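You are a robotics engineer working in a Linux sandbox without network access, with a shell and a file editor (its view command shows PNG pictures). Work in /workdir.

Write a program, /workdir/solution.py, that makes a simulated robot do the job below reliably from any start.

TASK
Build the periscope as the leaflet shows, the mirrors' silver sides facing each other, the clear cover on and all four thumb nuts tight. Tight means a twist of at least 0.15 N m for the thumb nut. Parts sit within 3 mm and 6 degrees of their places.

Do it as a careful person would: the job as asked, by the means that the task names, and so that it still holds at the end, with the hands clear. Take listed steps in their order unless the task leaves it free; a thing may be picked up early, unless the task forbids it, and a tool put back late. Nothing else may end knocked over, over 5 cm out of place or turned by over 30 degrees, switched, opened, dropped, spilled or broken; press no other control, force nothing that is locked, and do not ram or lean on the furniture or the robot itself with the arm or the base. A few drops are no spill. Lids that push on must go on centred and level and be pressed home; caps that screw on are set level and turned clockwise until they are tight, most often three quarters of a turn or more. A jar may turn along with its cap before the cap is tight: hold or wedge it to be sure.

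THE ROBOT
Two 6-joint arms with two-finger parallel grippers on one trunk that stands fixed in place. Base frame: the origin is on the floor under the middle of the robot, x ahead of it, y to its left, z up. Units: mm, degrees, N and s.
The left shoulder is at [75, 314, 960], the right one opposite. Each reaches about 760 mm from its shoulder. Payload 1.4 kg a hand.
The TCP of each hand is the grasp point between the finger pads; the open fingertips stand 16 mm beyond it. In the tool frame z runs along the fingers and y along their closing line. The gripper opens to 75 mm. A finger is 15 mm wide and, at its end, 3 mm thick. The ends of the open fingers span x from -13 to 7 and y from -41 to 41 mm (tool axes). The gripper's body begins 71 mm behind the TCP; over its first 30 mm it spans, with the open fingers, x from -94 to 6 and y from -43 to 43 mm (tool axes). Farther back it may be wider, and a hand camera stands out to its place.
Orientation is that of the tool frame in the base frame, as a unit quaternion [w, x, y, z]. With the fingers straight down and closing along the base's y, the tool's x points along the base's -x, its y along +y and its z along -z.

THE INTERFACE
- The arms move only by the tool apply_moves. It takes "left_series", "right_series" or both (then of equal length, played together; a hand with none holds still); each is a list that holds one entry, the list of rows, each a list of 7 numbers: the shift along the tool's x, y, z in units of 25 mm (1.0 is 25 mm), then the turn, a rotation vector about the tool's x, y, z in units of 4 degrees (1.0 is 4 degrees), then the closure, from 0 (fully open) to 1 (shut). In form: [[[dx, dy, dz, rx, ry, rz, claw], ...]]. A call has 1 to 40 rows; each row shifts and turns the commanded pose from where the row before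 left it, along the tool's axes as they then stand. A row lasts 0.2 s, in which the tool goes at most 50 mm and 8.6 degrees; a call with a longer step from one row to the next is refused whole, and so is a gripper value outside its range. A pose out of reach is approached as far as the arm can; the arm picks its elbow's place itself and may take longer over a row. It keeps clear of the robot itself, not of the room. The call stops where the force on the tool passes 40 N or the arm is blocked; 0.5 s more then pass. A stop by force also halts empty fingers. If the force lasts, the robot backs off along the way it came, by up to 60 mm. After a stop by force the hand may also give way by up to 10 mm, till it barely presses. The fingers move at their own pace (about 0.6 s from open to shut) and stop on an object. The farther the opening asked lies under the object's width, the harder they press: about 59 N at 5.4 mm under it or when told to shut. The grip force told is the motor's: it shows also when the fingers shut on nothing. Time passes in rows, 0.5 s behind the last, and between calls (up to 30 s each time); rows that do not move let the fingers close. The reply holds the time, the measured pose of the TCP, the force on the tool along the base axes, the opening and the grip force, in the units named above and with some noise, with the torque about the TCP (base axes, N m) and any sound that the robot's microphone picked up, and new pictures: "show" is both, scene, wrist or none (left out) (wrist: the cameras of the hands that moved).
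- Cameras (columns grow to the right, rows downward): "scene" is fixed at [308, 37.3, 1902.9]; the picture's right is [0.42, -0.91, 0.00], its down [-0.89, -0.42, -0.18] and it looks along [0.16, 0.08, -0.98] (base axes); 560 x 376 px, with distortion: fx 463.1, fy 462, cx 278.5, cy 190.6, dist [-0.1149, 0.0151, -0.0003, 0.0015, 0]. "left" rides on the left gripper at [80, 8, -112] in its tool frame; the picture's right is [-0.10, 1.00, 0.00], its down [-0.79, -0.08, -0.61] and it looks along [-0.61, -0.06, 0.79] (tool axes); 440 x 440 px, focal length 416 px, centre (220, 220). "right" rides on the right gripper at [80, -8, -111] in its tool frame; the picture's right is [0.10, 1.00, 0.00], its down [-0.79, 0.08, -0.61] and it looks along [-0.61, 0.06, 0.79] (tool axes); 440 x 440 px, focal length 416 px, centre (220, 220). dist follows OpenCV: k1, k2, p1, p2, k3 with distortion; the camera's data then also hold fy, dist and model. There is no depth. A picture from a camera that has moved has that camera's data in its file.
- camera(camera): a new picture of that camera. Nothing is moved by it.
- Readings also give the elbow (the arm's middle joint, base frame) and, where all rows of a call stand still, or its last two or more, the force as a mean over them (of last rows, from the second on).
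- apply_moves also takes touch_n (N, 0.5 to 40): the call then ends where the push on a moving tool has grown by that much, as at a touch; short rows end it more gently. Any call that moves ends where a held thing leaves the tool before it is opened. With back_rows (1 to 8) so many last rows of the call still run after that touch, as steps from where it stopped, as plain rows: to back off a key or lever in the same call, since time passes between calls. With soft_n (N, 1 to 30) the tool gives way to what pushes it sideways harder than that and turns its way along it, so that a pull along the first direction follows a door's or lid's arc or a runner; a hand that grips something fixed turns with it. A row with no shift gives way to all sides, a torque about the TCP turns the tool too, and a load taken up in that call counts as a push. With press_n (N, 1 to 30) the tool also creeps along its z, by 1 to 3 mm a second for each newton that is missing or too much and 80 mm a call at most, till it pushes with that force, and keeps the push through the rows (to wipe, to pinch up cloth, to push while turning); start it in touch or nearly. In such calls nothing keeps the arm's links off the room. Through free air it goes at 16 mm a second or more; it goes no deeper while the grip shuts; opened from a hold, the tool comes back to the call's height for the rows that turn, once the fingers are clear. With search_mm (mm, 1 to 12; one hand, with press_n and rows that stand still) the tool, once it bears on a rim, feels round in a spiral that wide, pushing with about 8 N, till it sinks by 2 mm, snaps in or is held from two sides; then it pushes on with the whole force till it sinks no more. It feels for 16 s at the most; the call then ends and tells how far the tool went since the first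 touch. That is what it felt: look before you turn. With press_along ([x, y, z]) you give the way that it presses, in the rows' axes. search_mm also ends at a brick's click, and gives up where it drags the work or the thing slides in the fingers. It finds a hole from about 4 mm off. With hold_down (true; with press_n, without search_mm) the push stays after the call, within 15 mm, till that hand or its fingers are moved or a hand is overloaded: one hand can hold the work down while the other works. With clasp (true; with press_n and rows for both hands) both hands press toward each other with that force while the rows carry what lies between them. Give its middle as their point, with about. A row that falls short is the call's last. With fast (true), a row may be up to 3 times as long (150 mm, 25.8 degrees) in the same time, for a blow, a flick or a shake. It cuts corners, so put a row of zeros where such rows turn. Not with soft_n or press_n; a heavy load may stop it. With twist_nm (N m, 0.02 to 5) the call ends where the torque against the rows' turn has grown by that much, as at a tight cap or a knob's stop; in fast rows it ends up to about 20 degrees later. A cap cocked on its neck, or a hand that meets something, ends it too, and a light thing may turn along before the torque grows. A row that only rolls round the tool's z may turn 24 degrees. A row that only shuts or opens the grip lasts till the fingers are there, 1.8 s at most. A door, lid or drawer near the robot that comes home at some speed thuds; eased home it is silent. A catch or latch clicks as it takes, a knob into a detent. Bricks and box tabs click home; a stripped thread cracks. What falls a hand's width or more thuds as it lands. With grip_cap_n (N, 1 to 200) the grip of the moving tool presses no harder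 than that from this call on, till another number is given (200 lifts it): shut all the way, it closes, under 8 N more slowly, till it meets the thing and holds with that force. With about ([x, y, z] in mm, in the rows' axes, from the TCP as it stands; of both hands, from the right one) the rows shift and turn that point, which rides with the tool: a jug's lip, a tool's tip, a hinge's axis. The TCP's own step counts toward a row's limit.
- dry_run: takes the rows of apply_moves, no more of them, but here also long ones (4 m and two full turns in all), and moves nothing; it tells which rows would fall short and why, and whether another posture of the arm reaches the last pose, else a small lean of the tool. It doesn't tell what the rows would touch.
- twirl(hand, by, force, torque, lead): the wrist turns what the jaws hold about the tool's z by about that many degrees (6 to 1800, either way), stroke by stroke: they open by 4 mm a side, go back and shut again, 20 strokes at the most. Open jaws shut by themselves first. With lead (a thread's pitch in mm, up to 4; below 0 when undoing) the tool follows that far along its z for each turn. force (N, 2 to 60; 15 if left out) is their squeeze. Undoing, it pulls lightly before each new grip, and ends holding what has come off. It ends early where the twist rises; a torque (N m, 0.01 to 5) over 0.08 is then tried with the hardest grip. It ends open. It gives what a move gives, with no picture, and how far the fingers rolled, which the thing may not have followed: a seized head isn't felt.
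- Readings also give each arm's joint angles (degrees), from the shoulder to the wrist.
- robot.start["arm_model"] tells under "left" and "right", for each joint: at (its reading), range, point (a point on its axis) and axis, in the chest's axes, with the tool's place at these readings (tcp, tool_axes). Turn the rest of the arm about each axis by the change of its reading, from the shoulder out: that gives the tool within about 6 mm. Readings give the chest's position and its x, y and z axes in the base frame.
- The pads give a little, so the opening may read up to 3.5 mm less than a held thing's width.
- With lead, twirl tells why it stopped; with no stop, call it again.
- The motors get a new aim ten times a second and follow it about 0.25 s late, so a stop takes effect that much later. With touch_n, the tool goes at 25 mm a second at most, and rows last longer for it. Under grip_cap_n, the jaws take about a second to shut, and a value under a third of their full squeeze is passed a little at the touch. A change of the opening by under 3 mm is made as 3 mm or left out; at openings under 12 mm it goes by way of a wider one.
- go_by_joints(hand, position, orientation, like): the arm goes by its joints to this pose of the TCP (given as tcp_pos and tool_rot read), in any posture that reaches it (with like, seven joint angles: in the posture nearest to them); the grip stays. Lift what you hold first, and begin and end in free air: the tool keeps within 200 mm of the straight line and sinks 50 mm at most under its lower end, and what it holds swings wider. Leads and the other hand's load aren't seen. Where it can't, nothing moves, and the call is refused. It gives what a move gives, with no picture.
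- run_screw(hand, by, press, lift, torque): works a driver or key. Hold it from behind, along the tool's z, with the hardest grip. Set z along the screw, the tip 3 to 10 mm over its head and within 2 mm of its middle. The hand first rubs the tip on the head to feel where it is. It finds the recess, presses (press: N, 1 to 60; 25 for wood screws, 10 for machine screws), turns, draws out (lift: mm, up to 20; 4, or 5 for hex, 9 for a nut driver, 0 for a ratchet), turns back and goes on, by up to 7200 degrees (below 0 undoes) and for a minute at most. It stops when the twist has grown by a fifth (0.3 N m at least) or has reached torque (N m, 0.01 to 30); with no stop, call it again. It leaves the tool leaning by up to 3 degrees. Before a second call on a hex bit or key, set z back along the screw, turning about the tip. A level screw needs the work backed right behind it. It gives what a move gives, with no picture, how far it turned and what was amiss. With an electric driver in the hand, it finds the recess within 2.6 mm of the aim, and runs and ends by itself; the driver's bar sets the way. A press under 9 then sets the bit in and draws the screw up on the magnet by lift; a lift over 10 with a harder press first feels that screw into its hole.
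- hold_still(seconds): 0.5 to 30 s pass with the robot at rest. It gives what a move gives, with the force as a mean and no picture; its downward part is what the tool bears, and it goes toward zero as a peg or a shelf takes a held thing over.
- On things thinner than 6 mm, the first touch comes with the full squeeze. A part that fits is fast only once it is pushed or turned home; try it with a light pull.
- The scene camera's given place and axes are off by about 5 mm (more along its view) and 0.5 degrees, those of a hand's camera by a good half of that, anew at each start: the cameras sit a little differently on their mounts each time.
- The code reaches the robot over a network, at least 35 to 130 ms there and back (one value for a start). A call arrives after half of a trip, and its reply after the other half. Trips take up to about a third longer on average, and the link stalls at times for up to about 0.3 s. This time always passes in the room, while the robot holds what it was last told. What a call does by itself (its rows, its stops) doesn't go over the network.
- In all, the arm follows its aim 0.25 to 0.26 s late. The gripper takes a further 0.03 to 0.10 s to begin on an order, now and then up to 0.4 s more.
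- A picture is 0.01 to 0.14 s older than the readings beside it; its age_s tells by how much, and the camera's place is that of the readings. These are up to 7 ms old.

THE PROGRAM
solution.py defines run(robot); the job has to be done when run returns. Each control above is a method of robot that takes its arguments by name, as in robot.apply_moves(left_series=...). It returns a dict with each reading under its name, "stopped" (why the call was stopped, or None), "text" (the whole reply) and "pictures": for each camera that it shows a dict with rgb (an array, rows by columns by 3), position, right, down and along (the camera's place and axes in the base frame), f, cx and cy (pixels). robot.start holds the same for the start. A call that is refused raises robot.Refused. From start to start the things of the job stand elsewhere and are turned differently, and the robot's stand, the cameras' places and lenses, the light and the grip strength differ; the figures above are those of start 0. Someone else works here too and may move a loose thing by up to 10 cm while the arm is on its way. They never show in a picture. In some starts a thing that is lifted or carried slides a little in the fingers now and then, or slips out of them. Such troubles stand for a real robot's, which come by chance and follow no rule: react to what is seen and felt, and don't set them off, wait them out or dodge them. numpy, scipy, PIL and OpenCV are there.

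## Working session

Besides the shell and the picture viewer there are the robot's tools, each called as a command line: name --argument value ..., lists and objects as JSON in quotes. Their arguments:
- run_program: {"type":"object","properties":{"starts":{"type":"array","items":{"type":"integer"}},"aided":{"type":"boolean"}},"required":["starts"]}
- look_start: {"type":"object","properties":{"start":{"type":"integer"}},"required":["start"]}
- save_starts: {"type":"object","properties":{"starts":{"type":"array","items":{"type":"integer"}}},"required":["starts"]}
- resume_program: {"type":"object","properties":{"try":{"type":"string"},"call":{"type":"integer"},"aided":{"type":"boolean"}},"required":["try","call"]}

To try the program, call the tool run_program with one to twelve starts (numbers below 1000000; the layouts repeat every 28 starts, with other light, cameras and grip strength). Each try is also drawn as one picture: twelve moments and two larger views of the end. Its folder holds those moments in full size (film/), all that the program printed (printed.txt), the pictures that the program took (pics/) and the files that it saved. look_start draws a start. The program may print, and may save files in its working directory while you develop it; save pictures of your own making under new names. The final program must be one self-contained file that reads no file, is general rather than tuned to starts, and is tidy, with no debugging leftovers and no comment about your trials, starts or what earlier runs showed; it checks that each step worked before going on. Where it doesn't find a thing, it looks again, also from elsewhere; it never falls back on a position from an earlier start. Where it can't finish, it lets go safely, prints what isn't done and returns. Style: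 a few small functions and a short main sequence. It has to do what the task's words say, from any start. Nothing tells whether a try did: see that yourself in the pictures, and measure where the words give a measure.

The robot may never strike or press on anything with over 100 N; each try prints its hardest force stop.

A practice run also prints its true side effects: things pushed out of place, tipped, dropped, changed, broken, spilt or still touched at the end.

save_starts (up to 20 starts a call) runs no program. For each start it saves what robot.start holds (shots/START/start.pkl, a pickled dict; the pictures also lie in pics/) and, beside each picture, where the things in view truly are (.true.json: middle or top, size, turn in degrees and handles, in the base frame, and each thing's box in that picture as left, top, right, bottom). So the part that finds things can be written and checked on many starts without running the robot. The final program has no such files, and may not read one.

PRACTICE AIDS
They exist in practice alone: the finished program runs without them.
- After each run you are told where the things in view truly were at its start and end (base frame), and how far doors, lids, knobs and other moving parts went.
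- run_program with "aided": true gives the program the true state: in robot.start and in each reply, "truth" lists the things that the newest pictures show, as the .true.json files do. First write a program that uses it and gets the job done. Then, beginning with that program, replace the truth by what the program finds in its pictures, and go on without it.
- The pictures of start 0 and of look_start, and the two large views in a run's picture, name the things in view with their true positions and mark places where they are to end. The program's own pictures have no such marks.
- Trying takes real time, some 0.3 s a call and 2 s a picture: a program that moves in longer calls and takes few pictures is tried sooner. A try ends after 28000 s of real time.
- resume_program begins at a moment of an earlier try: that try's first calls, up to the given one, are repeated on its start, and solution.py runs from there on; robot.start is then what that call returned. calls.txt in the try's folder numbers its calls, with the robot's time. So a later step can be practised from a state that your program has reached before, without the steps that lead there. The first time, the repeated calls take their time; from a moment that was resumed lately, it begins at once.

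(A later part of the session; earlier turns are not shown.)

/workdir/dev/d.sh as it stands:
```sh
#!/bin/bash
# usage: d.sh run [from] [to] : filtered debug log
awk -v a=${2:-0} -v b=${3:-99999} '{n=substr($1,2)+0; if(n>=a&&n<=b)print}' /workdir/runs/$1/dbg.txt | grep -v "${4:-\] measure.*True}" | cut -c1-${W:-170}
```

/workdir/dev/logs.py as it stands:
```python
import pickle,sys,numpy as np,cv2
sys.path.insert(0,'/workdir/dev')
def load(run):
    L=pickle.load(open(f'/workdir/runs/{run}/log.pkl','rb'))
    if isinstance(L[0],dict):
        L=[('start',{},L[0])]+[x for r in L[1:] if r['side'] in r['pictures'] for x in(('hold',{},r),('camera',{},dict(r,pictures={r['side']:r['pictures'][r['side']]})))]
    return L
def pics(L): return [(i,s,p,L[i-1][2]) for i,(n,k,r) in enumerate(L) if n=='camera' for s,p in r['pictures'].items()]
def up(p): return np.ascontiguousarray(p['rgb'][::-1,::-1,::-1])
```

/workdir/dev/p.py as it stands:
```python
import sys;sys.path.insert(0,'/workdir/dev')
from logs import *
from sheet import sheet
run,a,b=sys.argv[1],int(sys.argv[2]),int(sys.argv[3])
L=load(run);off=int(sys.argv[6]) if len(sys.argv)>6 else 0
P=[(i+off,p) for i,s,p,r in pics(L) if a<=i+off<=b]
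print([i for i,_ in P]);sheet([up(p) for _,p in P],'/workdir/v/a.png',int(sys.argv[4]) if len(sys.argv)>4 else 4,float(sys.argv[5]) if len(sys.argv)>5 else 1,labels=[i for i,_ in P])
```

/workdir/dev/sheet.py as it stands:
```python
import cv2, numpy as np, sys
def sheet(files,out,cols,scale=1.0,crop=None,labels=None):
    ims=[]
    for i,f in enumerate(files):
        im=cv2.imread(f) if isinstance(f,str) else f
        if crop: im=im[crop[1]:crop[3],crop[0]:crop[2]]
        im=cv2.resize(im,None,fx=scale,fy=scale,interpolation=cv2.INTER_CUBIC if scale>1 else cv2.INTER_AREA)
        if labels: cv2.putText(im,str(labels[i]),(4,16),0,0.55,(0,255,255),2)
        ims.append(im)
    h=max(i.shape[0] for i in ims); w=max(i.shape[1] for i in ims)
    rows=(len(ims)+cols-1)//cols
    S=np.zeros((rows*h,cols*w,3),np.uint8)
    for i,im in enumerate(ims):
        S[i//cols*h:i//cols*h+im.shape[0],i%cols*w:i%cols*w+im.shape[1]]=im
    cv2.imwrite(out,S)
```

run_program --starts '[197,173,174,179,181,183,195,177,171,180]'

```text
start 197: the program ran to its end; ended at 2488 s after 1627 calls; force stops 0; side effects: none; picture: runs/030_start197/film.png
truly, at the start (base frame, mm): grooved periscope board middle [552.0, 76.0, 782.0], turned -56.0 degrees; long wall middle [603.0, 338.0, 776.0], turned -90.0 degrees; long wall middle [551.0, 338.0, 776.0], turned -90.0 degrees; end wall middle [499.0, 390.0, 776.0], turned -90.0 degrees; end wall middle [499.0, 286.0, 776.0], turned -90.0 degrees; window pane middle [447.0, 390.0, 776.0], turned -90.0 degrees; window pane middle [447.0, 286.0, 776.0], turned -90.0 degrees; red-backed mirror middle [395.0, 390.0, 776.0], turned -90.0 degrees; red-backed mirror middle [395.0, 286.0, 776.0], turned -90.0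 degrees; periscope cover middle [500.0, -206.0, 768.0], turned 0.0 degrees; thumb nut middle [482.0, -382.0, 749.0], turned -111.0 degrees; thumb nut middle [394.0, -380.0, 753.0], turned 0.0 degrees; thumb nut middle [531.0, -394.0, 749.0], turned -143.0 degrees; thumb nut middle [609.0, -366.0, 753.0], turned 2.0 degrees; wall rack middle [499.0, 338.0, 748.0], turned -90.0 degrees; cover board middle [500.0, -242.0, 746.0], turned -90.0 degrees
truly, at the end (base frame, mm): grooved periscope board middle [408.0, 43.0, 782.0], turned -117.0 degrees; long wall middle [355.0, 25.0, 777.0], turned -117.0 degrees; long wall middle [461.0, 59.0, 777.0], turned 63.0 degrees; end wall middle [360.0, -50.0, 777.0], turned 153.0 degrees; end wall middle [456.0, 135.0, 777.0], turned 153.0 degrees; window pane middle [405.0, 123.0, 777.0], turned 63.0 degrees; red-backed mirror middle [377.0, -16.0, 777.0], turned 107.0 degrees; red-backed mirror middle [438.0, 101.0, 777.0], turned -73.0 degrees; periscope cover middle [407.0, 42.0, 822.0], turned 63.0 degrees; thumb nut middle [506.0, 126.0, 821.0], turned -81.0 degrees; thumb nut middle [419.0, 171.0, 821.0], turned 60.0 degrees; thumb nut middle [396.0, -86.0, 821.0], turned 155.0 degrees; wall rack middle [485.0, 343.0, 748.0], turned -90.0 degrees; cover board middle [500.0, -242.0, 746.0], turned -90.0 degrees
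fit_nut: the nut could not be turned flat side up
nut 4: 0.29 N m at the wrist
nut 1: 0.25 N m at the wrist
nut 2: 0.28 N m at the wrist
nut 1: 0.25 N m at the wrist
nut 2: 0.28 N m at the wrist
nut 3: 0.30 N m at the wrist
nut 4: 0.31 N m at the wrist
nut 3: 0.29 N m at the wrist
The periscope is built.

start 173: the program ran to its end; ended at 2201 s after 1451 calls; force stops 0; side effects: none; picture: runs/030_start173/film.png
truly, at the start (base frame, mm): grooved periscope board middle [554.0, -14.0, 782.0], turned -73.0 degrees; long wall middle [656.0, 288.0, 776.0], turned -90.0 degrees; long wall middle [604.0, 288.0, 776.0], turned -90.0 degrees; end wall middle [551.0, 339.0, 776.0], turned -90.0 degrees; end wall middle [552.0, 235.0, 776.0], turned -90.0 degrees; window pane middle [499.0, 339.0, 776.0], turned -90.0 degrees; red-backed mirror middle [447.0, 339.0, 776.0], turned -90.0 degrees; red-backed mirror middle [448.0, 235.0, 776.0], turned -90.0 degrees; periscope cover middle [550.0, -256.0, 768.0], turned 0.0 degrees; thumb nut middle [395.0, -367.0, 749.0], turned 144.0 degrees; thumb nut middle [629.0, -458.0, 749.0], turned 164.0 degrees; thumb nut middle [452.0, -394.0, 761.0], turned -53.0 degrees; thumb nut middle [511.0, -344.0, 761.0], turned 98.0 degrees; cover board middle [550.0, -292.0, 746.0], turned -90.0 degrees; wall rack middle [552.0, 287.0, 748.0], turned -90.0 degrees
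truly, at the end (base frame, mm): grooved periscope board middle [429.0, 0.0, 782.0], turned -97.0 degrees; long wall middle [386.0, -35.0, 777.0], turned -97.0 degrees; long wall middle [473.0, 35.0, 777.0], turned -97.0 degrees; end wall middle [417.0, -103.0, 777.0], turned 174.0 degrees; end wall middle [441.0, 104.0, 777.0], turned 173.0 degrees; window pane middle [460.0, -74.0, 777.0], turned -97.0 degrees; window pane middle [398.0, 74.0, 777.0], turned 83.0 degrees; red-backed mirror middle [422.0, -65.0, 777.0], turned 128.0 degrees; red-backed mirror middle [437.0, 65.0, 777.0], turned -52.0 degrees; periscope cover middle [430.0, 1.0, 822.0], turned 84.0 degrees; thumb nut middle [394.0, 124.0, 822.0], turned 24.0 degrees; thumb nut middle [367.0, -113.0, 821.0], turned 101.0 degrees; thumb nut middle [464.0, -124.0, 821.0], turned -15.0 degrees; thumb nut middle [492.0, 113.0, 821.0], turned 129.0 degrees; wall rack middle [540.0, 299.0, 748.0], turned -93.0 degrees; cover board middle [550.0, -292.0, 746.0], turned -90.0 degrees
fit_cover: the right hand lost what it carried
nut 1: 0.37 N m at the wrist
nut 4: 0.27 N m at the wrist
nut 2: 0.28 N m at the wrist
nut 1: 0.28 N m at the wrist
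nut 2: 0.30 N m at the wrist
nut 3: 0.31 N m at the wrist
nut 4: 0.27 N m at the wrist
nut 3: 0.33 N m at the wrist
The periscope is built.

start 174: the program ran to its end; ended at 2887 s after 1879 calls; force stops 0; side effects: ps end1 on the floor; picture: runs/030_start174/film.png
truly, at the start (base frame, mm): grooved periscope board middle [537.0, -39.0, 782.0], turned 74.0 degrees; long wall middle [603.0, 238.0, 776.0], turned -90.0 degrees; long wall middle [551.0, 238.0, 776.0], turned -90.0 degrees; end wall middle [499.0, 290.0, 776.0], turned -90.0 degrees; end wall middle [499.0, 186.0, 776.0], turned -90.0 degrees; window pane middle [447.0, 290.0, 776.0], turned -90.0 degrees; window pane middle [447.0, 186.0, 776.0], turned -90.0 degrees; red-backed mirror middle [395.0, 290.0, 776.0], turned -90.0 degrees; red-backed mirror middle [395.0, 186.0, 776.0], turned -90.0 degrees; periscope cover middle [486.0, -318.0, 768.0], turned 5.0 degrees; thumb nut middle [585.0, -441.0, 761.0], turned 77.0 degrees; thumb nut middle [452.0, -452.0, 761.0], turned -14.0 degrees; thumb nut middle [506.0, -435.0, 761.0], turned -161.0 degrees; thumb nut middle [653.0, -419.0, 753.0], turned 88.0 degrees; cover board middle [489.0, -354.0, 746.0], turned -85.0 degrees; wall rack middle [499.0, 238.0, 748.0], turned -90.0 degrees
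truly, at the end (base frame, mm): grooved periscope board middle [440.0, -97.0, 782.0], turned -78.0 degrees; long wall middle [410.0, -145.0, 777.0], turned -78.0 degrees; long wall middle [469.0, -50.0, 777.0], turned 102.0 degrees; end wall middle [462.0, -199.0, 777.0], turned 13.0 degrees; window pane middle [357.0, -195.0, 744.0], turned 121.0 degrees; red-backed mirror middle [454.0, -162.0, 777.0], turned 147.0 degrees; red-backed mirror middle [426.0, -33.0, 777.0], turned -32.0 degrees; periscope cover middle [440.0, -98.0, 822.0], turned -78.0 degrees; thumb nut middle [417.0, -224.0, 821.0], turned -35.0 degrees; thumb nut middle [366.0, 8.0, 821.0], turned -8.0 degrees; thumb nut middle [462.0, 29.0, 821.0], turned -97.0 degrees; thumb nut middle [513.0, -203.0, 821.0], turned -12.0 degrees; wall rack middle [477.0, 238.0, 748.0], turned -88.0 degrees; cover board middle [489.0, -354.0, 746.0], turned -85.0 degrees
set_part: the grip missed
fit_cover: the cover does not go over the studs
fit_cover: the cover does not go over the studs
fit_nut: the grip missed
fit_nut: the right hand lost what it carried
nut 2: 0.28 N m at the wrist
nut 3: 0.29 N m at the wrist
tighten_nut: the nut is not in sight on its stud, or does not go down
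nut 4: 0.29 N m at the wrist
nut 4: 0.29 N m at the wrist
nut 3: 0.24 N m at the wrist
nut 1: 0.30 N m at the wrist
nut 2: 0.33 N m at the wrist
nut 1: 0.32 N m at the wrist
The periscope is built.

start 179: the program ran to its end; ended at 2392 s after 1495 calls; force stops 0; side effects: none; picture: runs/030_start179/film.png
truly, at the start (base frame, mm): grooved periscope board middle [539.0, 110.0, 782.0], turned -34.0 degrees; long wall middle [653.0, 388.0, 776.0], turned -90.0 degrees; long wall middle [601.0, 388.0, 776.0], turned -90.0 degrees; end wall middle [549.0, 440.0, 776.0], turned -90.0 degrees; end wall middle [549.0, 336.0, 776.0], turned -90.0 degrees; window pane middle [497.0, 440.0, 776.0], turned -90.0 degrees; window pane middle [497.0, 336.0, 776.0], turned -90.0 degrees; red-backed mirror middle [445.0, 440.0, 776.0], turned -90.0 degrees; red-backed mirror middle [445.0, 336.0, 776.0], turned -90.0 degrees; periscope cover middle [550.0, -156.0, 768.0], turned 0.0 degrees; thumb nut middle [640.0, -291.0, 761.0], turned -6.0 degrees; thumb nut middle [488.0, -254.0, 761.0], turned 11.0 degrees; thumb nut middle [472.0, -311.0, 749.0], turned 170.0 degrees; thumb nut middle [574.0, -309.0, 752.0], turned -110.0 degrees; wall rack middle [549.0, 388.0, 748.0], turned -90.0 degrees; cover board middle [550.0, -192.0, 746.0], turned -90.0 degrees
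truly, at the end (base frame, mm): grooved periscope board middle [424.0, 66.0, 782.0], turned 77.0 degrees; long wall middle [471.0, 95.0, 777.0], turned -103.0 degrees; long wall middle [377.0, 36.0, 777.0], turned -103.0 degrees; end wall middle [448.0, 167.0, 777.0], turned 167.0 degrees; end wall middle [400.0, -36.0, 777.0], turned 167.0 degrees; window pane middle [402.0, 143.0, 777.0], turned -104.0 degrees; window pane middle [446.0, -12.0, 777.0], turned -103.0 degrees; red-backed mirror middle [439.0, 130.0, 777.0], turned -58.0 degrees; red-backed mirror middle [409.0, 1.0, 777.0], turned 122.0 degrees; periscope cover middle [423.0, 65.0, 822.0], turned 77.0 degrees; thumb nut middle [499.0, 171.0, 821.0], turned -108.0 degrees; thumb nut middle [444.0, -61.0, 821.0], turned -52.0 degrees; thumb nut middle [403.0, 193.0, 821.0], turned -141.0 degrees; thumb nut middle [349.0, -39.0, 821.0], turned 45.0 degrees; wall rack middle [529.0, 390.0, 748.0], turned -94.0 degrees; cover board middle [550.0, -192.0, 746.0], turned -90.0 degrees
nut 1: 0.29 N m at the wrist
nut 4: 0.28 N m at the wrist
nut 2: 0.28 N m at the wrist
nut 1: 0.30 N m at the wrist
nut 2: 0.33 N m at the wrist
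nut 3: 0.29 N m at the wrist
nut 4: 0.27 N m at the wrist
nut 3: 0.35 N m at the wrist
The periscope is built.

start 181: the program ran to its end; ended at 299 s after 201 calls; force stops 0; side effects: none; picture: runs/030_start181/film.png
truly, at the start (base frame, mm): grooved periscope board middle [522.0, 39.0, 782.0], turned 104.0 degrees; long wall middle [603.0, 338.0, 776.0], turned -90.0 degrees; long wall middle [551.0, 338.0, 776.0], turned -90.0 degrees; end wall middle [499.0, 390.0, 776.0], turned -90.0 degrees; end wall middle [499.0, 286.0, 776.0], turned -90.0 degrees; window pane middle [447.0, 390.0, 776.0], turned -90.0 degrees; window pane middle [447.0, 286.0, 776.0], turned -90.0 degrees; red-backed mirror middle [395.0, 390.0, 776.0], turned -90.0 degrees; red-backed mirror middle [395.0, 286.0, 776.0], turned -90.0 degrees; periscope cover middle [496.0, -206.0, 768.0], turned 2.0 degrees; thumb nut middle [443.0, -408.0, 749.0], turned -179.0 degrees; thumb nut middle [536.0, -308.0, 761.0], turned -86.0 degrees; thumb nut middle [552.0, -359.0, 749.0], turned -11.0 degrees; thumb nut middle [601.0, -335.0, 761.0], turned 125.0 degrees; wall rack middle [499.0, 338.0, 748.0], turned -90.0 degrees; cover board middle [497.0, -242.0, 746.0], turned -88.0 degrees
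truly, at the end (base frame, mm): grooved periscope board middle [461.0, 78.0, 782.0], turned 74.0 degrees; long wall middle [603.0, 338.0, 776.0], turned -90.0 degrees; long wall middle [551.0, 338.0, 776.0], turned -90.0 degrees; end wall middle [440.0, 3.0, 762.0], turned 164.0 degrees; end wall middle [499.0, 286.0, 776.0], turned -90.0 degrees; window pane middle [447.0, 390.0, 776.0], turned -90.0 degrees; window pane middle [447.0, 286.0, 776.0], turned -90.0 degrees; red-backed mirror middle [395.0, 390.0, 776.0], turned -90.0 degrees; red-backed mirror middle [395.0, 286.0, 776.0], turned -90.0 degrees; periscope cover middle [496.0, -206.0, 768.0], turned 2.0 degrees; thumb nut middle [443.0, -408.0, 749.0], turned -179.0 degrees; thumb nut middle [536.0, -308.0, 761.0], turned -86.0 degrees; thumb nut middle [552.0, -359.0, 749.0], turned -11.0 degrees; thumb nut middle [601.0, -335.0, 761.0], turned 125.0 degrees; wall rack middle [499.0, 338.0, 748.0], turned -90.0 degrees; cover board middle [497.0, -242.0, 746.0], turned -88.0 degrees
set_part: the left hand lost what it carried
set_part: the end wall has fallen and does not stand where it could be taken again
set_part: the grip missed
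set_part: the grip missed
set_part: the grip missed
Not done: the end wall in groove 1; the end wall in groove 2; the long wall in groove 3; the long wall in groove 4; the pane in groove 5; the pane in groove 6; the mirror in groove 7; the mirror in groove 8; the rack in its place; the cover; thumb nut 1; thumb nut 2; thumb nut 3; thumb nut 4; tightening the thumb nuts.

start 183: the program ran to its end; ended at 2101 s after 1401 calls; force stops 0; side effects: none; picture: runs/030_start183/film.png
truly, at the start (base frame, mm): grooved periscope board middle [511.0, 49.0, 782.0], turned 102.0 degrees; long wall middle [603.0, 338.0, 776.0], turned -90.0 degrees; long wall middle [551.0, 338.0, 776.0], turned -90.0 degrees; end wall middle [499.0, 390.0, 776.0], turned -90.0 degrees; end wall middle [499.0, 286.0, 776.0], turned -90.0 degrees; window pane middle [447.0, 390.0, 776.0], turned -90.0 degrees; window pane middle [447.0, 286.0, 776.0], turned -90.0 degrees; red-backed mirror middle [395.0, 390.0, 776.0], turned -90.0 degrees; red-backed mirror middle [395.0, 286.0, 776.0], turned -90.0 degrees; periscope cover middle [443.0, -205.0, 768.0], turned 15.0 degrees; thumb nut middle [565.0, -331.0, 761.0], turned -104.0 degrees; thumb nut middle [508.0, -384.0, 753.0], turned 20.0 degrees; thumb nut middle [507.0, -313.0, 761.0], turned -90.0 degrees; thumb nut middle [462.0, -352.0, 761.0], turned -5.0 degrees; wall rack middle [499.0, 338.0, 748.0], turned -90.0 degrees; cover board middle [490.0, -246.0, 746.0], turned -86.0 degrees
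truly, at the end (base frame, mm): grooved periscope board middle [413.0, 69.0, 782.0], turned 63.0 degrees; long wall middle [360.0, 51.0, 777.0], turned -117.0 degrees; long wall middle [466.0, 86.0, 777.0], turned 63.0 degrees; end wall middle [365.0, -24.0, 777.0], turned 153.0 degrees; end wall middle [460.0, 161.0, 777.0], turned 153.0 degrees; window pane middle [415.0, -12.0, 777.0], turned 63.0 degrees; window pane middle [410.0, 149.0, 777.0], turned 63.0 degrees; red-backed mirror middle [382.0, 10.0, 777.0], turned 108.0 degrees; red-backed mirror middle [443.0, 127.0, 777.0], turned -72.0 degrees; periscope cover middle [412.0, 68.0, 822.0], turned 63.0 degrees; thumb nut middle [423.0, 197.0, 821.0], turned -179.0 degrees; thumb nut middle [402.0, -60.0, 821.0], turned -83.0 degrees; thumb nut middle [315.0, -15.0, 821.0], turned 128.0 degrees; thumb nut middle [510.0, 152.0, 820.0], turned 119.0 degrees; wall rack middle [468.0, 338.0, 748.0], turned -88.0 degrees; cover board middle [490.0, -246.0, 746.0], turned -86.0 degrees
nut 4: 0.30 N m at the wrist
nut 1: 0.28 N m at the wrist
nut 3: 0.29 N m at the wrist
nut 4: 0.31 N m at the wrist
nut 2: 0.28 N m at the wrist
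nut 1: 0.26 N m at the wrist
nut 2: 0.29 N m at the wrist
nut 3: 0.30 N m at the wrist
The periscope is built.

start 195: the program ran to its end; ended at 2313 s after 1555 calls; force stops 0; side effects: none; picture: runs/030_start195/film.png
truly, at the start (base frame, mm): grooved periscope board middle [600.0, 67.0, 782.0], turned 9.0 degrees; long wall middle [653.0, 288.0, 776.0], turned -90.0 degrees; long wall middle [601.0, 288.0, 776.0], turned -90.0 degrees; end wall middle [549.0, 340.0, 776.0], turned -90.0 degrees; end wall middle [549.0, 236.0, 776.0], turned -90.0 degrees; window pane middle [497.0, 340.0, 776.0], turned -90.0 degrees; window pane middle [497.0, 236.0, 776.0], turned -90.0 degrees; red-backed mirror middle [445.0, 340.0, 776.0], turned -90.0 degrees; red-backed mirror middle [445.0, 236.0, 776.0], turned -90.0 degrees; periscope cover middle [548.0, -258.0, 768.0], turned 1.0 degrees; thumb nut middle [403.0, -354.0, 752.0], turned -80.0 degrees; thumb nut middle [500.0, -383.0, 761.0], turned -171.0 degrees; thumb nut middle [581.0, -364.0, 761.0], turned -89.0 degrees; thumb nut middle [679.0, -365.0, 761.0], turned -115.0 degrees; cover board middle [549.0, -294.0, 746.0], turned -89.0 degrees; wall rack middle [549.0, 288.0, 748.0], turned -90.0 degrees
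truly, at the end (base frame, mm): grooved periscope board middle [422.0, 16.0, 782.0], turned 77.0 degrees; long wall middle [470.0, 46.0, 777.0], turned 77.0 degrees; long wall middle [375.0, -13.0, 777.0], turned -104.0 degrees; end wall middle [447.0, 117.0, 777.0], turned 167.0 degrees; end wall middle [398.0, -85.0, 777.0], turned 167.0 degrees; window pane middle [401.0, 94.0, 777.0], turned -104.0 degrees; window pane middle [444.0, -61.0, 777.0], turned -104.0 degrees; red-backed mirror middle [438.0, 80.0, 777.0], turned -58.0 degrees; red-backed mirror middle [407.0, -48.0, 777.0], turned 121.0 degrees; periscope cover middle [421.0, 16.0, 822.0], turned 76.0 degrees; thumb nut middle [402.0, 144.0, 821.0], turned 30.0 degrees; thumb nut middle [442.0, -111.0, 822.0], turned -167.0 degrees; thumb nut middle [498.0, 121.0, 821.0], turned 127.0 degrees; thumb nut middle [347.0, -88.0, 821.0], turned 122.0 degrees; wall rack middle [539.0, 299.0, 748.0], turned -86.0 degrees; cover board middle [549.0, -294.0, 746.0], turned -89.0 degrees
nut 1: 0.29 N m at the wrist
nut 4: 0.30 N m at the wrist
nut 3: 0.32 N m at the wrist
nut 4: 0.28 N m at the wrist
nut 3: 0.29 N m at the wrist
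nut 2: 0.29 N m at the wrist
nut 1: 0.30 N m at the wrist
nut 2: 0.27 N m at the wrist
The periscope is built.

start 177: the program ran to its end; ended at 2402 s after 1588 calls; force stops 0; side effects: none; picture: runs/030_start177/film.png
truly, at the start (base frame, mm): grooved periscope board middle [590.0, 11.0, 782.0], turned -118.0 degrees; long wall middle [653.0, 288.0, 776.0], turned -90.0 degrees; long wall middle [601.0, 288.0, 776.0], turned -90.0 degrees; end wall middle [549.0, 340.0, 776.0], turned -90.0 degrees; end wall middle [549.0, 236.0, 776.0], turned -90.0 degrees; window pane middle [497.0, 340.0, 776.0], turned -90.0 degrees; window pane middle [497.0, 236.0, 776.0], turned -90.0 degrees; red-backed mirror middle [445.0, 340.0, 776.0], turned -90.0 degrees; red-backed mirror middle [445.0, 236.0, 776.0], turned -90.0 degrees; periscope cover middle [574.0, -235.0, 768.0], turned 2.0 degrees; thumb nut middle [420.0, -397.0, 753.0], turned 116.0 degrees; thumb nut middle [617.0, -410.0, 749.0], turned -72.0 degrees; thumb nut middle [526.0, -435.0, 749.0], turned 28.0 degrees; thumb nut middle [675.0, -353.0, 761.0], turned 20.0 degrees; wall rack middle [549.0, 288.0, 748.0], turned -90.0 degrees; cover board middle [576.0, -271.0, 746.0], turned -88.0 degrees
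truly, at the end (base frame, mm): grooved periscope board middle [428.0, -11.0, 782.0], turned 88.0 degrees; long wall middle [388.0, -50.0, 777.0], turned -92.0 degrees; long wall middle [469.0, 26.0, 777.0], turned 88.0 degrees; end wall middle [424.0, -115.0, 777.0], turned -2.0 degrees; end wall middle [432.0, 93.0, 777.0], turned -2.0 degrees; window pane middle [464.0, -84.0, 777.0], turned 88.0 degrees; window pane middle [392.0, 60.0, 777.0], turned 88.0 degrees; red-backed mirror middle [425.0, -77.0, 777.0], turned 133.0 degrees; red-backed mirror middle [431.0, 54.0, 777.0], turned -47.0 degrees; periscope cover middle [428.0, -11.0, 822.0], turned -92.0 degrees; thumb nut middle [375.0, -128.0, 821.0], turned -64.0 degrees; thumb nut middle [482.0, 106.0, 821.0], turned -144.0 degrees; thumb nut middle [473.0, -132.0, 821.0], turned 20.0 degrees; thumb nut middle [384.0, 110.0, 821.0], turned -142.0 degrees; wall rack middle [538.0, 286.0, 748.0], turned -86.0 degrees
nut 3: 0.33 N m at the wrist
nut 2: 0.29 N m at the wrist
nut 4: 0.33 N m at the wrist
nut 4: 0.25 N m at the wrist
nut 3: 0.29 N m at the wrist
nut 1: 0.32 N m at the wrist
nut 2: 0.32 N m at the wrist
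nut 1: 0.30 N m at the wrist
The periscope is built.

start 171: the program ran to its end; ended at 2135 s after 1367 calls; force stops 0; side effects: none; picture: runs/030_start171/film.png
truly, at the start (base frame, mm): grooved periscope board middle [503.0, -124.0, 782.0], turned 89.0 degrees; long wall middle [503.0, 188.0, 776.0], turned -90.0 degrees; long wall middle [451.0, 188.0, 776.0], turned -90.0 degrees; end wall middle [399.0, 240.0, 776.0], turned -90.0 degrees; end wall middle [399.0, 136.0, 776.0], turned -90.0 degrees; window pane middle [347.0, 240.0, 776.0], turned -90.0 degrees; window pane middle [347.0, 136.0, 776.0], turned -90.0 degrees; red-backed mirror middle [295.0, 240.0, 776.0], turned -90.0 degrees; red-backed mirror middle [295.0, 136.0, 776.0], turned -90.0 degrees; periscope cover middle [400.0, -356.0, 768.0], turned 0.0 degrees; thumb nut middle [321.0, -475.0, 761.0], turned -157.0 degrees; thumb nut middle [376.0, -521.0, 753.0], turned 6.0 degrees; thumb nut middle [432.0, -462.0, 761.0], turned -90.0 degrees; thumb nut middle [496.0, -462.0, 761.0], turned -90.0 degrees; cover board middle [400.0, -392.0, 746.0], turned -90.0 degrees; wall rack middle [399.0, 188.0, 748.0], turned -90.0 degrees
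truly, at the end (base frame, mm): grooved periscope board middle [346.0, -80.0, 782.0], turned -27.0 degrees; long wall middle [363.0, -132.0, 777.0], turned 153.0 degrees; long wall middle [328.0, -27.0, 777.0], turned 153.0 degrees; end wall middle [253.0, -32.0, 777.0], turned 63.0 degrees; end wall middle [438.0, -127.0, 777.0], turned -117.0 degrees; window pane middle [266.0, -82.0, 777.0], turned 153.0 degrees; window pane middle [426.0, -77.0, 777.0], turned 153.0 degrees; red-backed mirror middle [287.0, -49.0, 777.0], turned 18.0 degrees; red-backed mirror middle [405.0, -110.0, 777.0], turned -162.0 degrees; periscope cover middle [346.0, -79.0, 822.0], turned -28.0 degrees; thumb nut middle [218.0, -68.0, 821.0], turned -61.0 degrees; thumb nut middle [474.0, -91.0, 821.0], turned -100.0 degrees; thumb nut middle [263.0, 19.0, 821.0], turned 138.0 degrees; thumb nut middle [429.0, -178.0, 821.0], turned 174.0 degrees; cover board middle [400.0, -392.0, 746.0], turned -90.0 degrees; wall rack middle [399.0, 188.0, 748.0], turned -90.0 degrees
nut 3: 0.29 N m at the wrist
nut 2: 0.27 N m at the wrist
nut 1: 0.33 N m at the wrist
nut 2: 0.31 N m at the wrist
nut 1: 0.36 N m at the wrist
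nut 4: 0.30 N m at the wrist
nut 3: 0.32 N m at the wrist
nut 4: 0.31 N m at the wrist
The periscope is built.

start 180: the program ran to its end; ended at 2228 s after 1401 calls; force stops 0; side effects: none; picture: runs/030_start180/film.png
truly, at the start (base frame, mm): grooved periscope board middle [479.0, 23.0, 782.0], turned -72.0 degrees; long wall middle [553.0, 338.0, 776.0], turned -90.0 degrees; long wall middle [501.0, 338.0, 776.0], turned -90.0 degrees; end wall middle [449.0, 390.0, 776.0], turned -90.0 degrees; end wall middle [449.0, 286.0, 776.0], turned -90.0 degrees; window pane middle [397.0, 390.0, 776.0], turned -90.0 degrees; window pane middle [397.0, 286.0, 776.0], turned -90.0 degrees; red-backed mirror middle [345.0, 390.0, 776.0], turned -90.0 degrees; red-backed mirror middle [345.0, 286.0, 776.0], turned -90.0 degrees; periscope cover middle [466.0, -205.0, 768.0], turned 0.0 degrees; thumb nut middle [418.0, -312.0, 761.0], turned -90.0 degrees; thumb nut middle [565.0, -364.0, 753.0], turned -6.0 degrees; thumb nut middle [365.0, -413.0, 749.0], turned -77.0 degrees; wall rack middle [449.0, 338.0, 748.0], turned -90.0 degrees; cover board middle [450.0, -242.0, 746.0], turned -90.0 degrees
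truly, at the end (base frame, mm): grooved periscope board middle [375.0, 61.0, 782.0], turned 55.0 degrees; long wall middle [320.0, 51.0, 777.0], turned -125.0 degrees; long wall middle [430.0, 71.0, 777.0], turned -125.0 degrees; end wall middle [435.0, 146.0, 777.0], turned -35.0 degrees; end wall middle [314.0, -24.0, 777.0], turned -35.0 degrees; window pane middle [384.0, 141.0, 777.0], turned -125.0 degrees; window pane middle [366.0, -18.0, 777.0], turned -125.0 degrees; red-backed mirror middle [413.0, 115.0, 777.0], turned -80.0 degrees; red-backed mirror middle [337.0, 8.0, 777.0], turned 99.0 degrees; periscope cover middle [374.0, 61.0, 822.0], turned -125.0 degrees; thumb nut middle [484.0, 130.0, 820.0], turned 76.0 degrees; thumb nut middle [346.0, -64.0, 821.0], turned 90.0 degrees; thumb nut middle [266.0, -8.0, 821.0], turned 51.0 degrees; thumb nut middle [404.0, 187.0, 821.0], turned -151.0 degrees; wall rack middle [449.0, 338.0, 748.0], turned -90.0 degrees; cover board middle [450.0, -242.0, 746.0], turned -90.0 degrees
nut 1: 0.29 N m at the wrist
nut 4: 0.26 N m at the wrist
nut 2: 0.28 N m at the wrist
nut 1: 0.32 N m at the wrist
nut 3: 0.29 N m at the wrist
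nut 4: 0.28 N m at the wrist
nut 3: 0.32 N m at the wrist
nut 2: 0.30 N m at the wrist
The periscope is built.
```

```bash
cd /workdir; grep -E 'FAILED|DONE|route|  !' runs/030_start174/dbg.txt | cut -c1-190 | head -50; grep -c . /tmp/k4.txt; grep FAILED /tmp/k4.txt | cut -c1-220
```

```text
[58] DONE finding the things
[58] route board 12 [528.43 -35.08  74.78] [418.43  14.92  26.78]
[77] FAILED set_part (0,) the grip missed
[81] route board 12 [528.06 -34.43  74.86] [418.06  15.57  26.86]
[142] DONE the end wall in groove 1
[181] DONE the end wall in groove 2
[221] DONE the long wall in groove 3
[221] route rack 3 [486.06 247.38   0.61] [466.06 247.38   0.61]
[290] DONE the long wall in groove 4
[328] DONE the pane in groove 5
[358]   ! apply_moves {} None ['heard: thud']
[390] DONE the pane in groove 6
[466] DONE the mirror in groove 7
[505] DONE the mirror in groove 8
[505] DONE the rack in its place
[596] FAILED fit_cover () the cover does not go over the studs
[696] FAILED fit_cover () the cover does not go over the studs
[744] DONE the cover
[865] DONE thumb nut 1
[991] DONE thumb nut 2
[991] route board 18 [414.45 -15.58  41.2 ] [404.45 -95.58 -60.8 ]
[1156] DONE thumb nut 3
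[1193] FAILED fit_nut () the grip missed
[1259]   ! apply_moves {} stopped in row 7 (right hand): the held thing left the tool; the commanded pose is now the measured one ['stopped in row 7 (right hand): the held thing left the too
[1259] FAILED fit_nut () the right hand lost what it carried
[1309]   ! apply_moves {} None ['right hand out of reach, approached as far as the arm can: row 2 (row 2: joint 4 at its end (1 is at the shoulder); short by 6.0 mm and 2.0 degrees)']
[1312]   ! apply_moves {} None ['right hand out of reach, approached as far as the arm can: row 1 (row 1: joint 4 at its end (1 is at the shoulder); short by 5.0 mm and 3.0 degrees)']
[1459] DONE thumb nut 4
[1520] DONE tightening the thumb nuts
[1615] DONE tightening the thumb nuts
[1643] FAILED tighten_nut () the nut is not in sight on its stud, or does not go down
[1700] DONE tightening the thumb nuts
[1728] DONE tightening the thumb nuts
[1748] DONE tightening the thumb nuts
[1748] route board 3 [439.14 -95.97 -71.58] [419.14 -95.97 -71.58]
[1840] DONE tightening the thumb nuts
[1860] DONE tightening the thumb nuts
[1878] DONE tightening the thumb nuts
112
26 br(-50,0,24)L20 bl(-40,10,-42)L20 FAILED the board is out of reach [0. 0. 0.] [476. -16.  38.] 14s
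```

View /workdir/runs/030_start174/film.png

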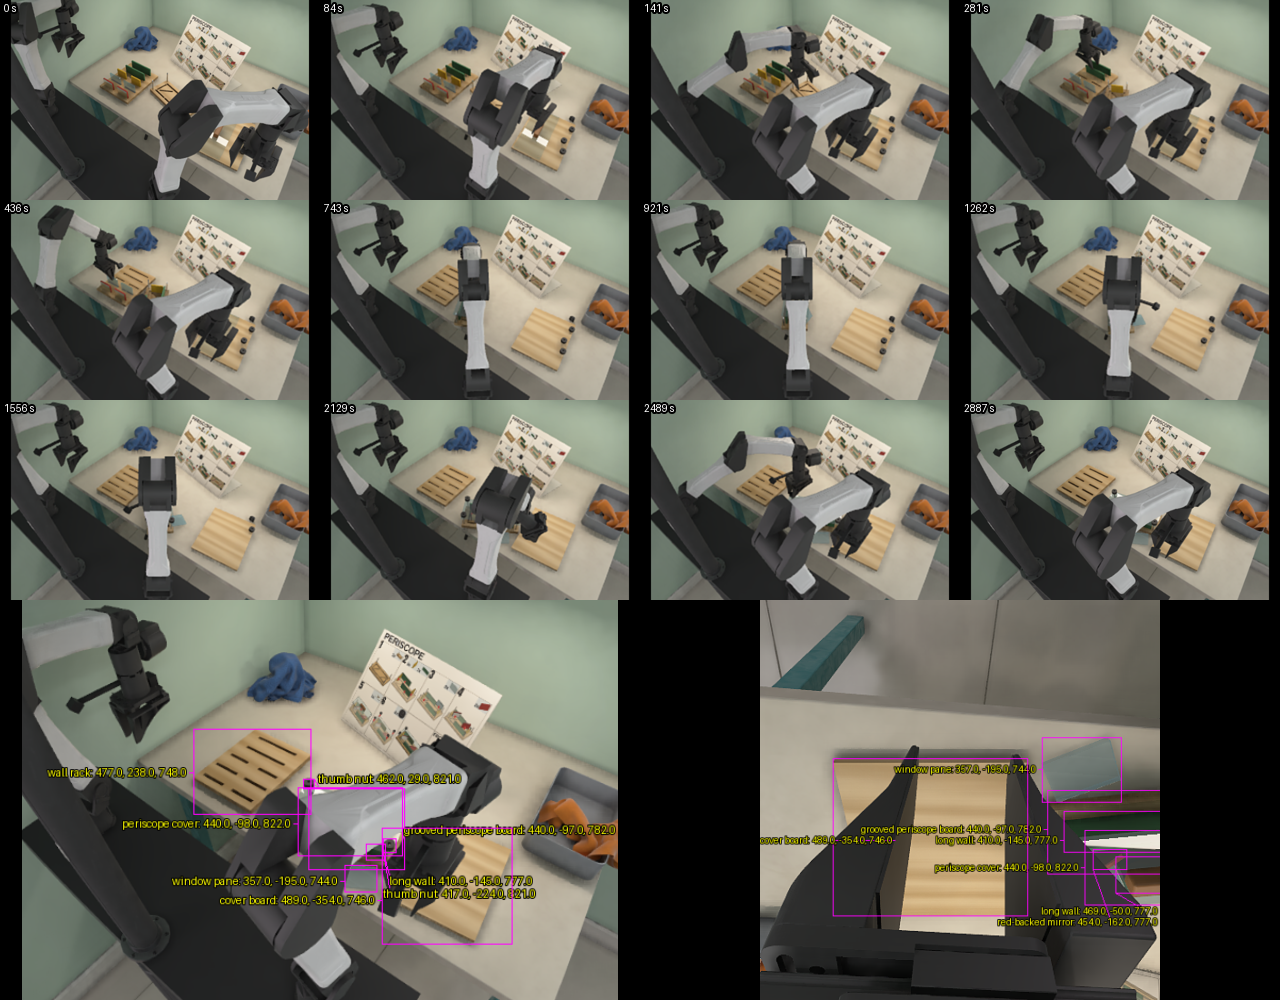

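```bash
cd /workdir; W=140 dev/d.sh 030_start174 300 470 'estimate|TIME' | grep -v 'measure l rack' | cut -c1-140 | head -70; python dev/p.py 030_start174 310 392 4 0.75
```

```text
[302] grasp l [-0.49  0.73 -0.12  0.    0.    0.22] 7.2
[307] measure l board True [125, 161] [416.6   16.89  26.93] d [0.07 0.66 0.02] local [ 0.16  1.71 -0.89  0.23 -0.    0.04]
[310] measure l board True [103, 134] [416.54  17.13  26.93] d [-0.07  0.23  0.  ] local [-0.3   0.89 -0.53  0.13  0.07  0.01]
[313] measure l board True [91, 122] [416.59  17.63  26.95] d [0.05 0.5  0.02] local [ 0.18  1.85 -0.95  0.2   0.04  0.1 ]
[313]    estimate 1.4564665512798272 [-1.43  0.11  1.16 -0.11  1.32  0.09]
[313]    estimate 1.476713777524666 [-1.27  0.15  0.7  -0.12  1.28  0.12]
[313]    estimate 1.1442495141827755 [-1.77  0.06  1.72 -0.08  0.41  0.05]
[313] in hand pane [-1.43  0.11  1.16 -0.11  1.28  0.09]
[320]   corner [4.  0.  3.5 5. ] [-3.38  0.91  6.26 -0.18  4.84  0.03] [-1.1  0.4  0.9]
[321]   corner [-6.   0.   6.5  5. ] [ 3.39  1.41  4.9   0.03  5.21 -0.08] [ 5.6 -1.4 -0.8]
[322]   corner [-1.   0.  -3.5  0. ] [ 1.04  0.3   0.02 -0.3   0.32  0.53] [-5.   1.6  3. ]
[322]   feet [-0.01  0.06  0.49  0.55]
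[325] insert True board 4
[328] measure l board True [164, 208] [416.48  16.77  26.92] d [-0.11 -0.86 -0.03] local [ 0.08 -0.06  0.07  0.   -0.03  0.  ]
[328] seating 4 [ 0.18 -0.12  0.5  -0.24  2.06  0.39] 0.9864864864864865
[328] DONE the pane in groove 5
[328] TIME 465.0 137.7 real 595 cpu 50
[342] grasp l [-0.14 -0.82 -1.44  0.   -0.03  0.13] 7.1
[348] measure l board True [190, 209] [415.29  16.77  26.78] d [-1.16 -0.   -0.15] local [-1.43 -0.02  0.82  0.02  0.23  0.05]
[351] measure l board True [170, 215] [414.69  16.58  26.74] d [-0.6  -0.19 -0.04] local [-1.2  -0.36  0.41 -0.    0.13 -0.01]
[354] measure l board True [121, 201] [414.25  16.76  26.66] d [-0.44  0.19 -0.08] local [-1.41  0.25 -2.9   0.07  0.29 -0.11]
[354]    estimate 1.4159890553059795 [-1.02  0.11  1.92 -0.06  1.12  0.1 ]
[354]    estimate 1.4765008371788806 [-1.06  0.13  2.03 -0.04  1.07  0.1 ]
[354]    estimate 1.4834532999813421 [-1.04  0.14  2.01 -0.03  1.05  0.11]
[354] in hand pane [-1.04  0.13  2.01 -0.04  1.07  0.1 ]
[356]   corner [4.  0.  3.5 5. ] [-29.23  13.53  29.52   0.38  11.79   0.5 ] [ 7.5  6.  30.6]
[357]   corner [  4.   -13.53   3.5    5.  ] [-30.1    4.86  18.39   1.85  11.49  -0.18] [ 1.7  3.3 14.1]
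[358]   ! apply_moves {} None ['heard: thud']
[358]   corner [  4.   -16.89   3.5    5.  ] [-18.57   0.73  13.64   2.21   7.84  -0.58] [ 0.2  0.2 13.6]
[359]   corner [  4.   -19.13   3.5    5.  ] [-11.86  -2.92   6.34   1.96   6.38  -0.63] [ 4.9 -3.7  6.7]
[360]   corner [ -6.   -17.63   6.5    5.  ] [-5.63 -2.21  7.8   2.26  7.08 -0.13] [-7.5  3.2  0.2]
[361]   corner [-11.   -17.63   6.5    5.  ] [-1.   -1.93  8.37  2.17  7.16 -0.13] [-5.9  3.  -0.7]
[362]   corner [-16.   -17.63   6.5    5.  ] [ 4.03 -2.61  6.62  2.07  7.23 -0.13] [-6.7  3.5 -0.4]
[363]   corner [-1.   0.  -3.5  0. ] [-2.33 -0.31  6.55 -1.2   0.63 -0.05] [ 4.3 -2.7 15.1]
[363]   feet [6.49 6.63 7.6  7.74]
[365] insert False board 5
[368] measure l board True [127, 203] [414.36  22.39  25.43] d [ 0.11  5.62 -1.23] local [-0.05  0.55  0.52  0.06  0.02  0.  ]
[371] measure l board True [121, 186] [414.1   22.87  25.4 ] d [-0.26  0.48 -0.03] local [-0.27  0.23  0.27 -0.13  0.03 -0.03]
[374] measure l board True [99, 156] [413.74  23.22  25.38] d [-0.36  0.35 -0.02] local [-0.63  0.59 -0.34 -0.08  0.05 -0.01]
[374]    estimate 1.2948812454002654 [-5.21  0.09  1.   -0.08 -2.94  0.05]
[374]    estimate 1.2776565776524755 [-5.89  0.1   1.29 -0.1  -3.33  0.05]
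[374]    estimate 1.2523524132760098 [-5.86  0.04  1.91 -0.08 -3.61  0.01]
[374] in hand pane [-5.86  0.09  1.29 -0.08 -3.33  0.05]
[378]   corner [4.  0.  3.5 5. ] [-6.82  2.92 11.34 -0.04  5.31 -0.15] [ 2.8 -1.8 13.2]
[379]   corner [ 4.   -2.92  3.5   5.  ] [-7.02  1.94 11.17  0.16  5.61 -0.15] [ 4.1 -2.1 11.8]
[380]   corner [ 4.   -3.36  3.5   5.  ] [-6.71  1.67 11.27  0.01  5.53 -0.01] [ 2.9 -2.2 12.2]
[381]   corner [ 4.   -6.53  3.5   5.  ] [-9.01 -1.    6.67  0.43  5.76 -0.26] [-0.3  0.3  1.2]
[382]   corner [-6.   -5.03  6.5   5.  ] [-1.52  0.12  7.36  0.58  6.39  0.12] [-5.6  1.4  0.1]
[383]   corner [-11.    -5.03   6.5    5.  ] [3.57 0.16 7.9  0.49 6.47 0.12] [-5.2  2.8  0.4]
[384]   corner [-1.   0.  -3.5  0. ] [ 1.45 -0.96  2.71 -0.95 -0.22 -0.15] [ 2.5 -2.8  9.5]
[384]   feet [2.63 2.77 2.45 2.59]
[387] insert True board 5
[390] measure l board True [292, 358] [419.98  25.87  26.01] d [6.24 2.65 0.62] local [ 0.12  0.08  0.01 -0.04  0.13 -0.01]
[390] seating 5 [-0.51 -0.77 -2.22  0.05  2.56  0.42] 0.8352941176470589
[390] DONE the pane in groove 6
[390] TIME 547.2 137.7 real 734 cpu 51
[404] grasp l [ 0.29 -0.65 -0.54 -0.15 -0.17  0.1 ] 7.1
[409] measure l board True [118, 142] [420.95  26.98  26.07] d [1.07 0.93 0.05] local [ 1.73  0.98  0.16  0.08 -0.25  0.05]
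[412] measure l board True [117, 142] [421.51  27.76  26.19] d [0.56 0.78 0.12] local [ 1.52  1.19  0.4   0.06 -0.24  0.16]
[415] measure l board True [103, 131] [421.47  28.13  26.21] d [-0.04  0.37  0.03] local [ 0.03  0.99 -0.52  0.02 -0.07 -0.01]
[415]    estimate 1.4738916176374393 [-0.75  0.21 -1.93 -0.13  1.67  0.11]
[415]    estimate 1.4902751146266544 [-0.83  0.2  -1.95 -0.1   1.79  0.1 ]
[415]    estimate 1.3287628619284024 [-0.65  0.2  -2.03 -0.11  1.65  0.1 ]
[415] in hand mirror [-0.75  0.2  -1.95 -0.11  1.67  0.1 ]
[418]   corner [4.  0.  3.5 5. ] [ 2.66  0.51  6.02  0.03 -5.01 -0.12] [ 1.3 -0.6  0.1]
[419]   corner [-6.   0.   6.5  5. ] [-5.54 -0.86  9.62  0.15 -5.03 -0.54] [-5.6  3.5 -0.6]
[420]   corner [-1.   0.  -3.5  0. ] [-7.76 -0.18  7.63  0.62  1.84  0.17] [-4.5  2.   7.8]
[420]   feet [5.47 5.39 7.66 7.58]
[422] insert False board 6
[425] measure l board True [132, 158] [421.78  27.19  26.07] d [ 0.31 -0.94 -0.14] local [ 0.06 -0.15  0.35 -0.03 -0.01  0.  ]
[310, 313, 328, 331, 334, 348, 351, 354, 368, 371, 374, 390]
```

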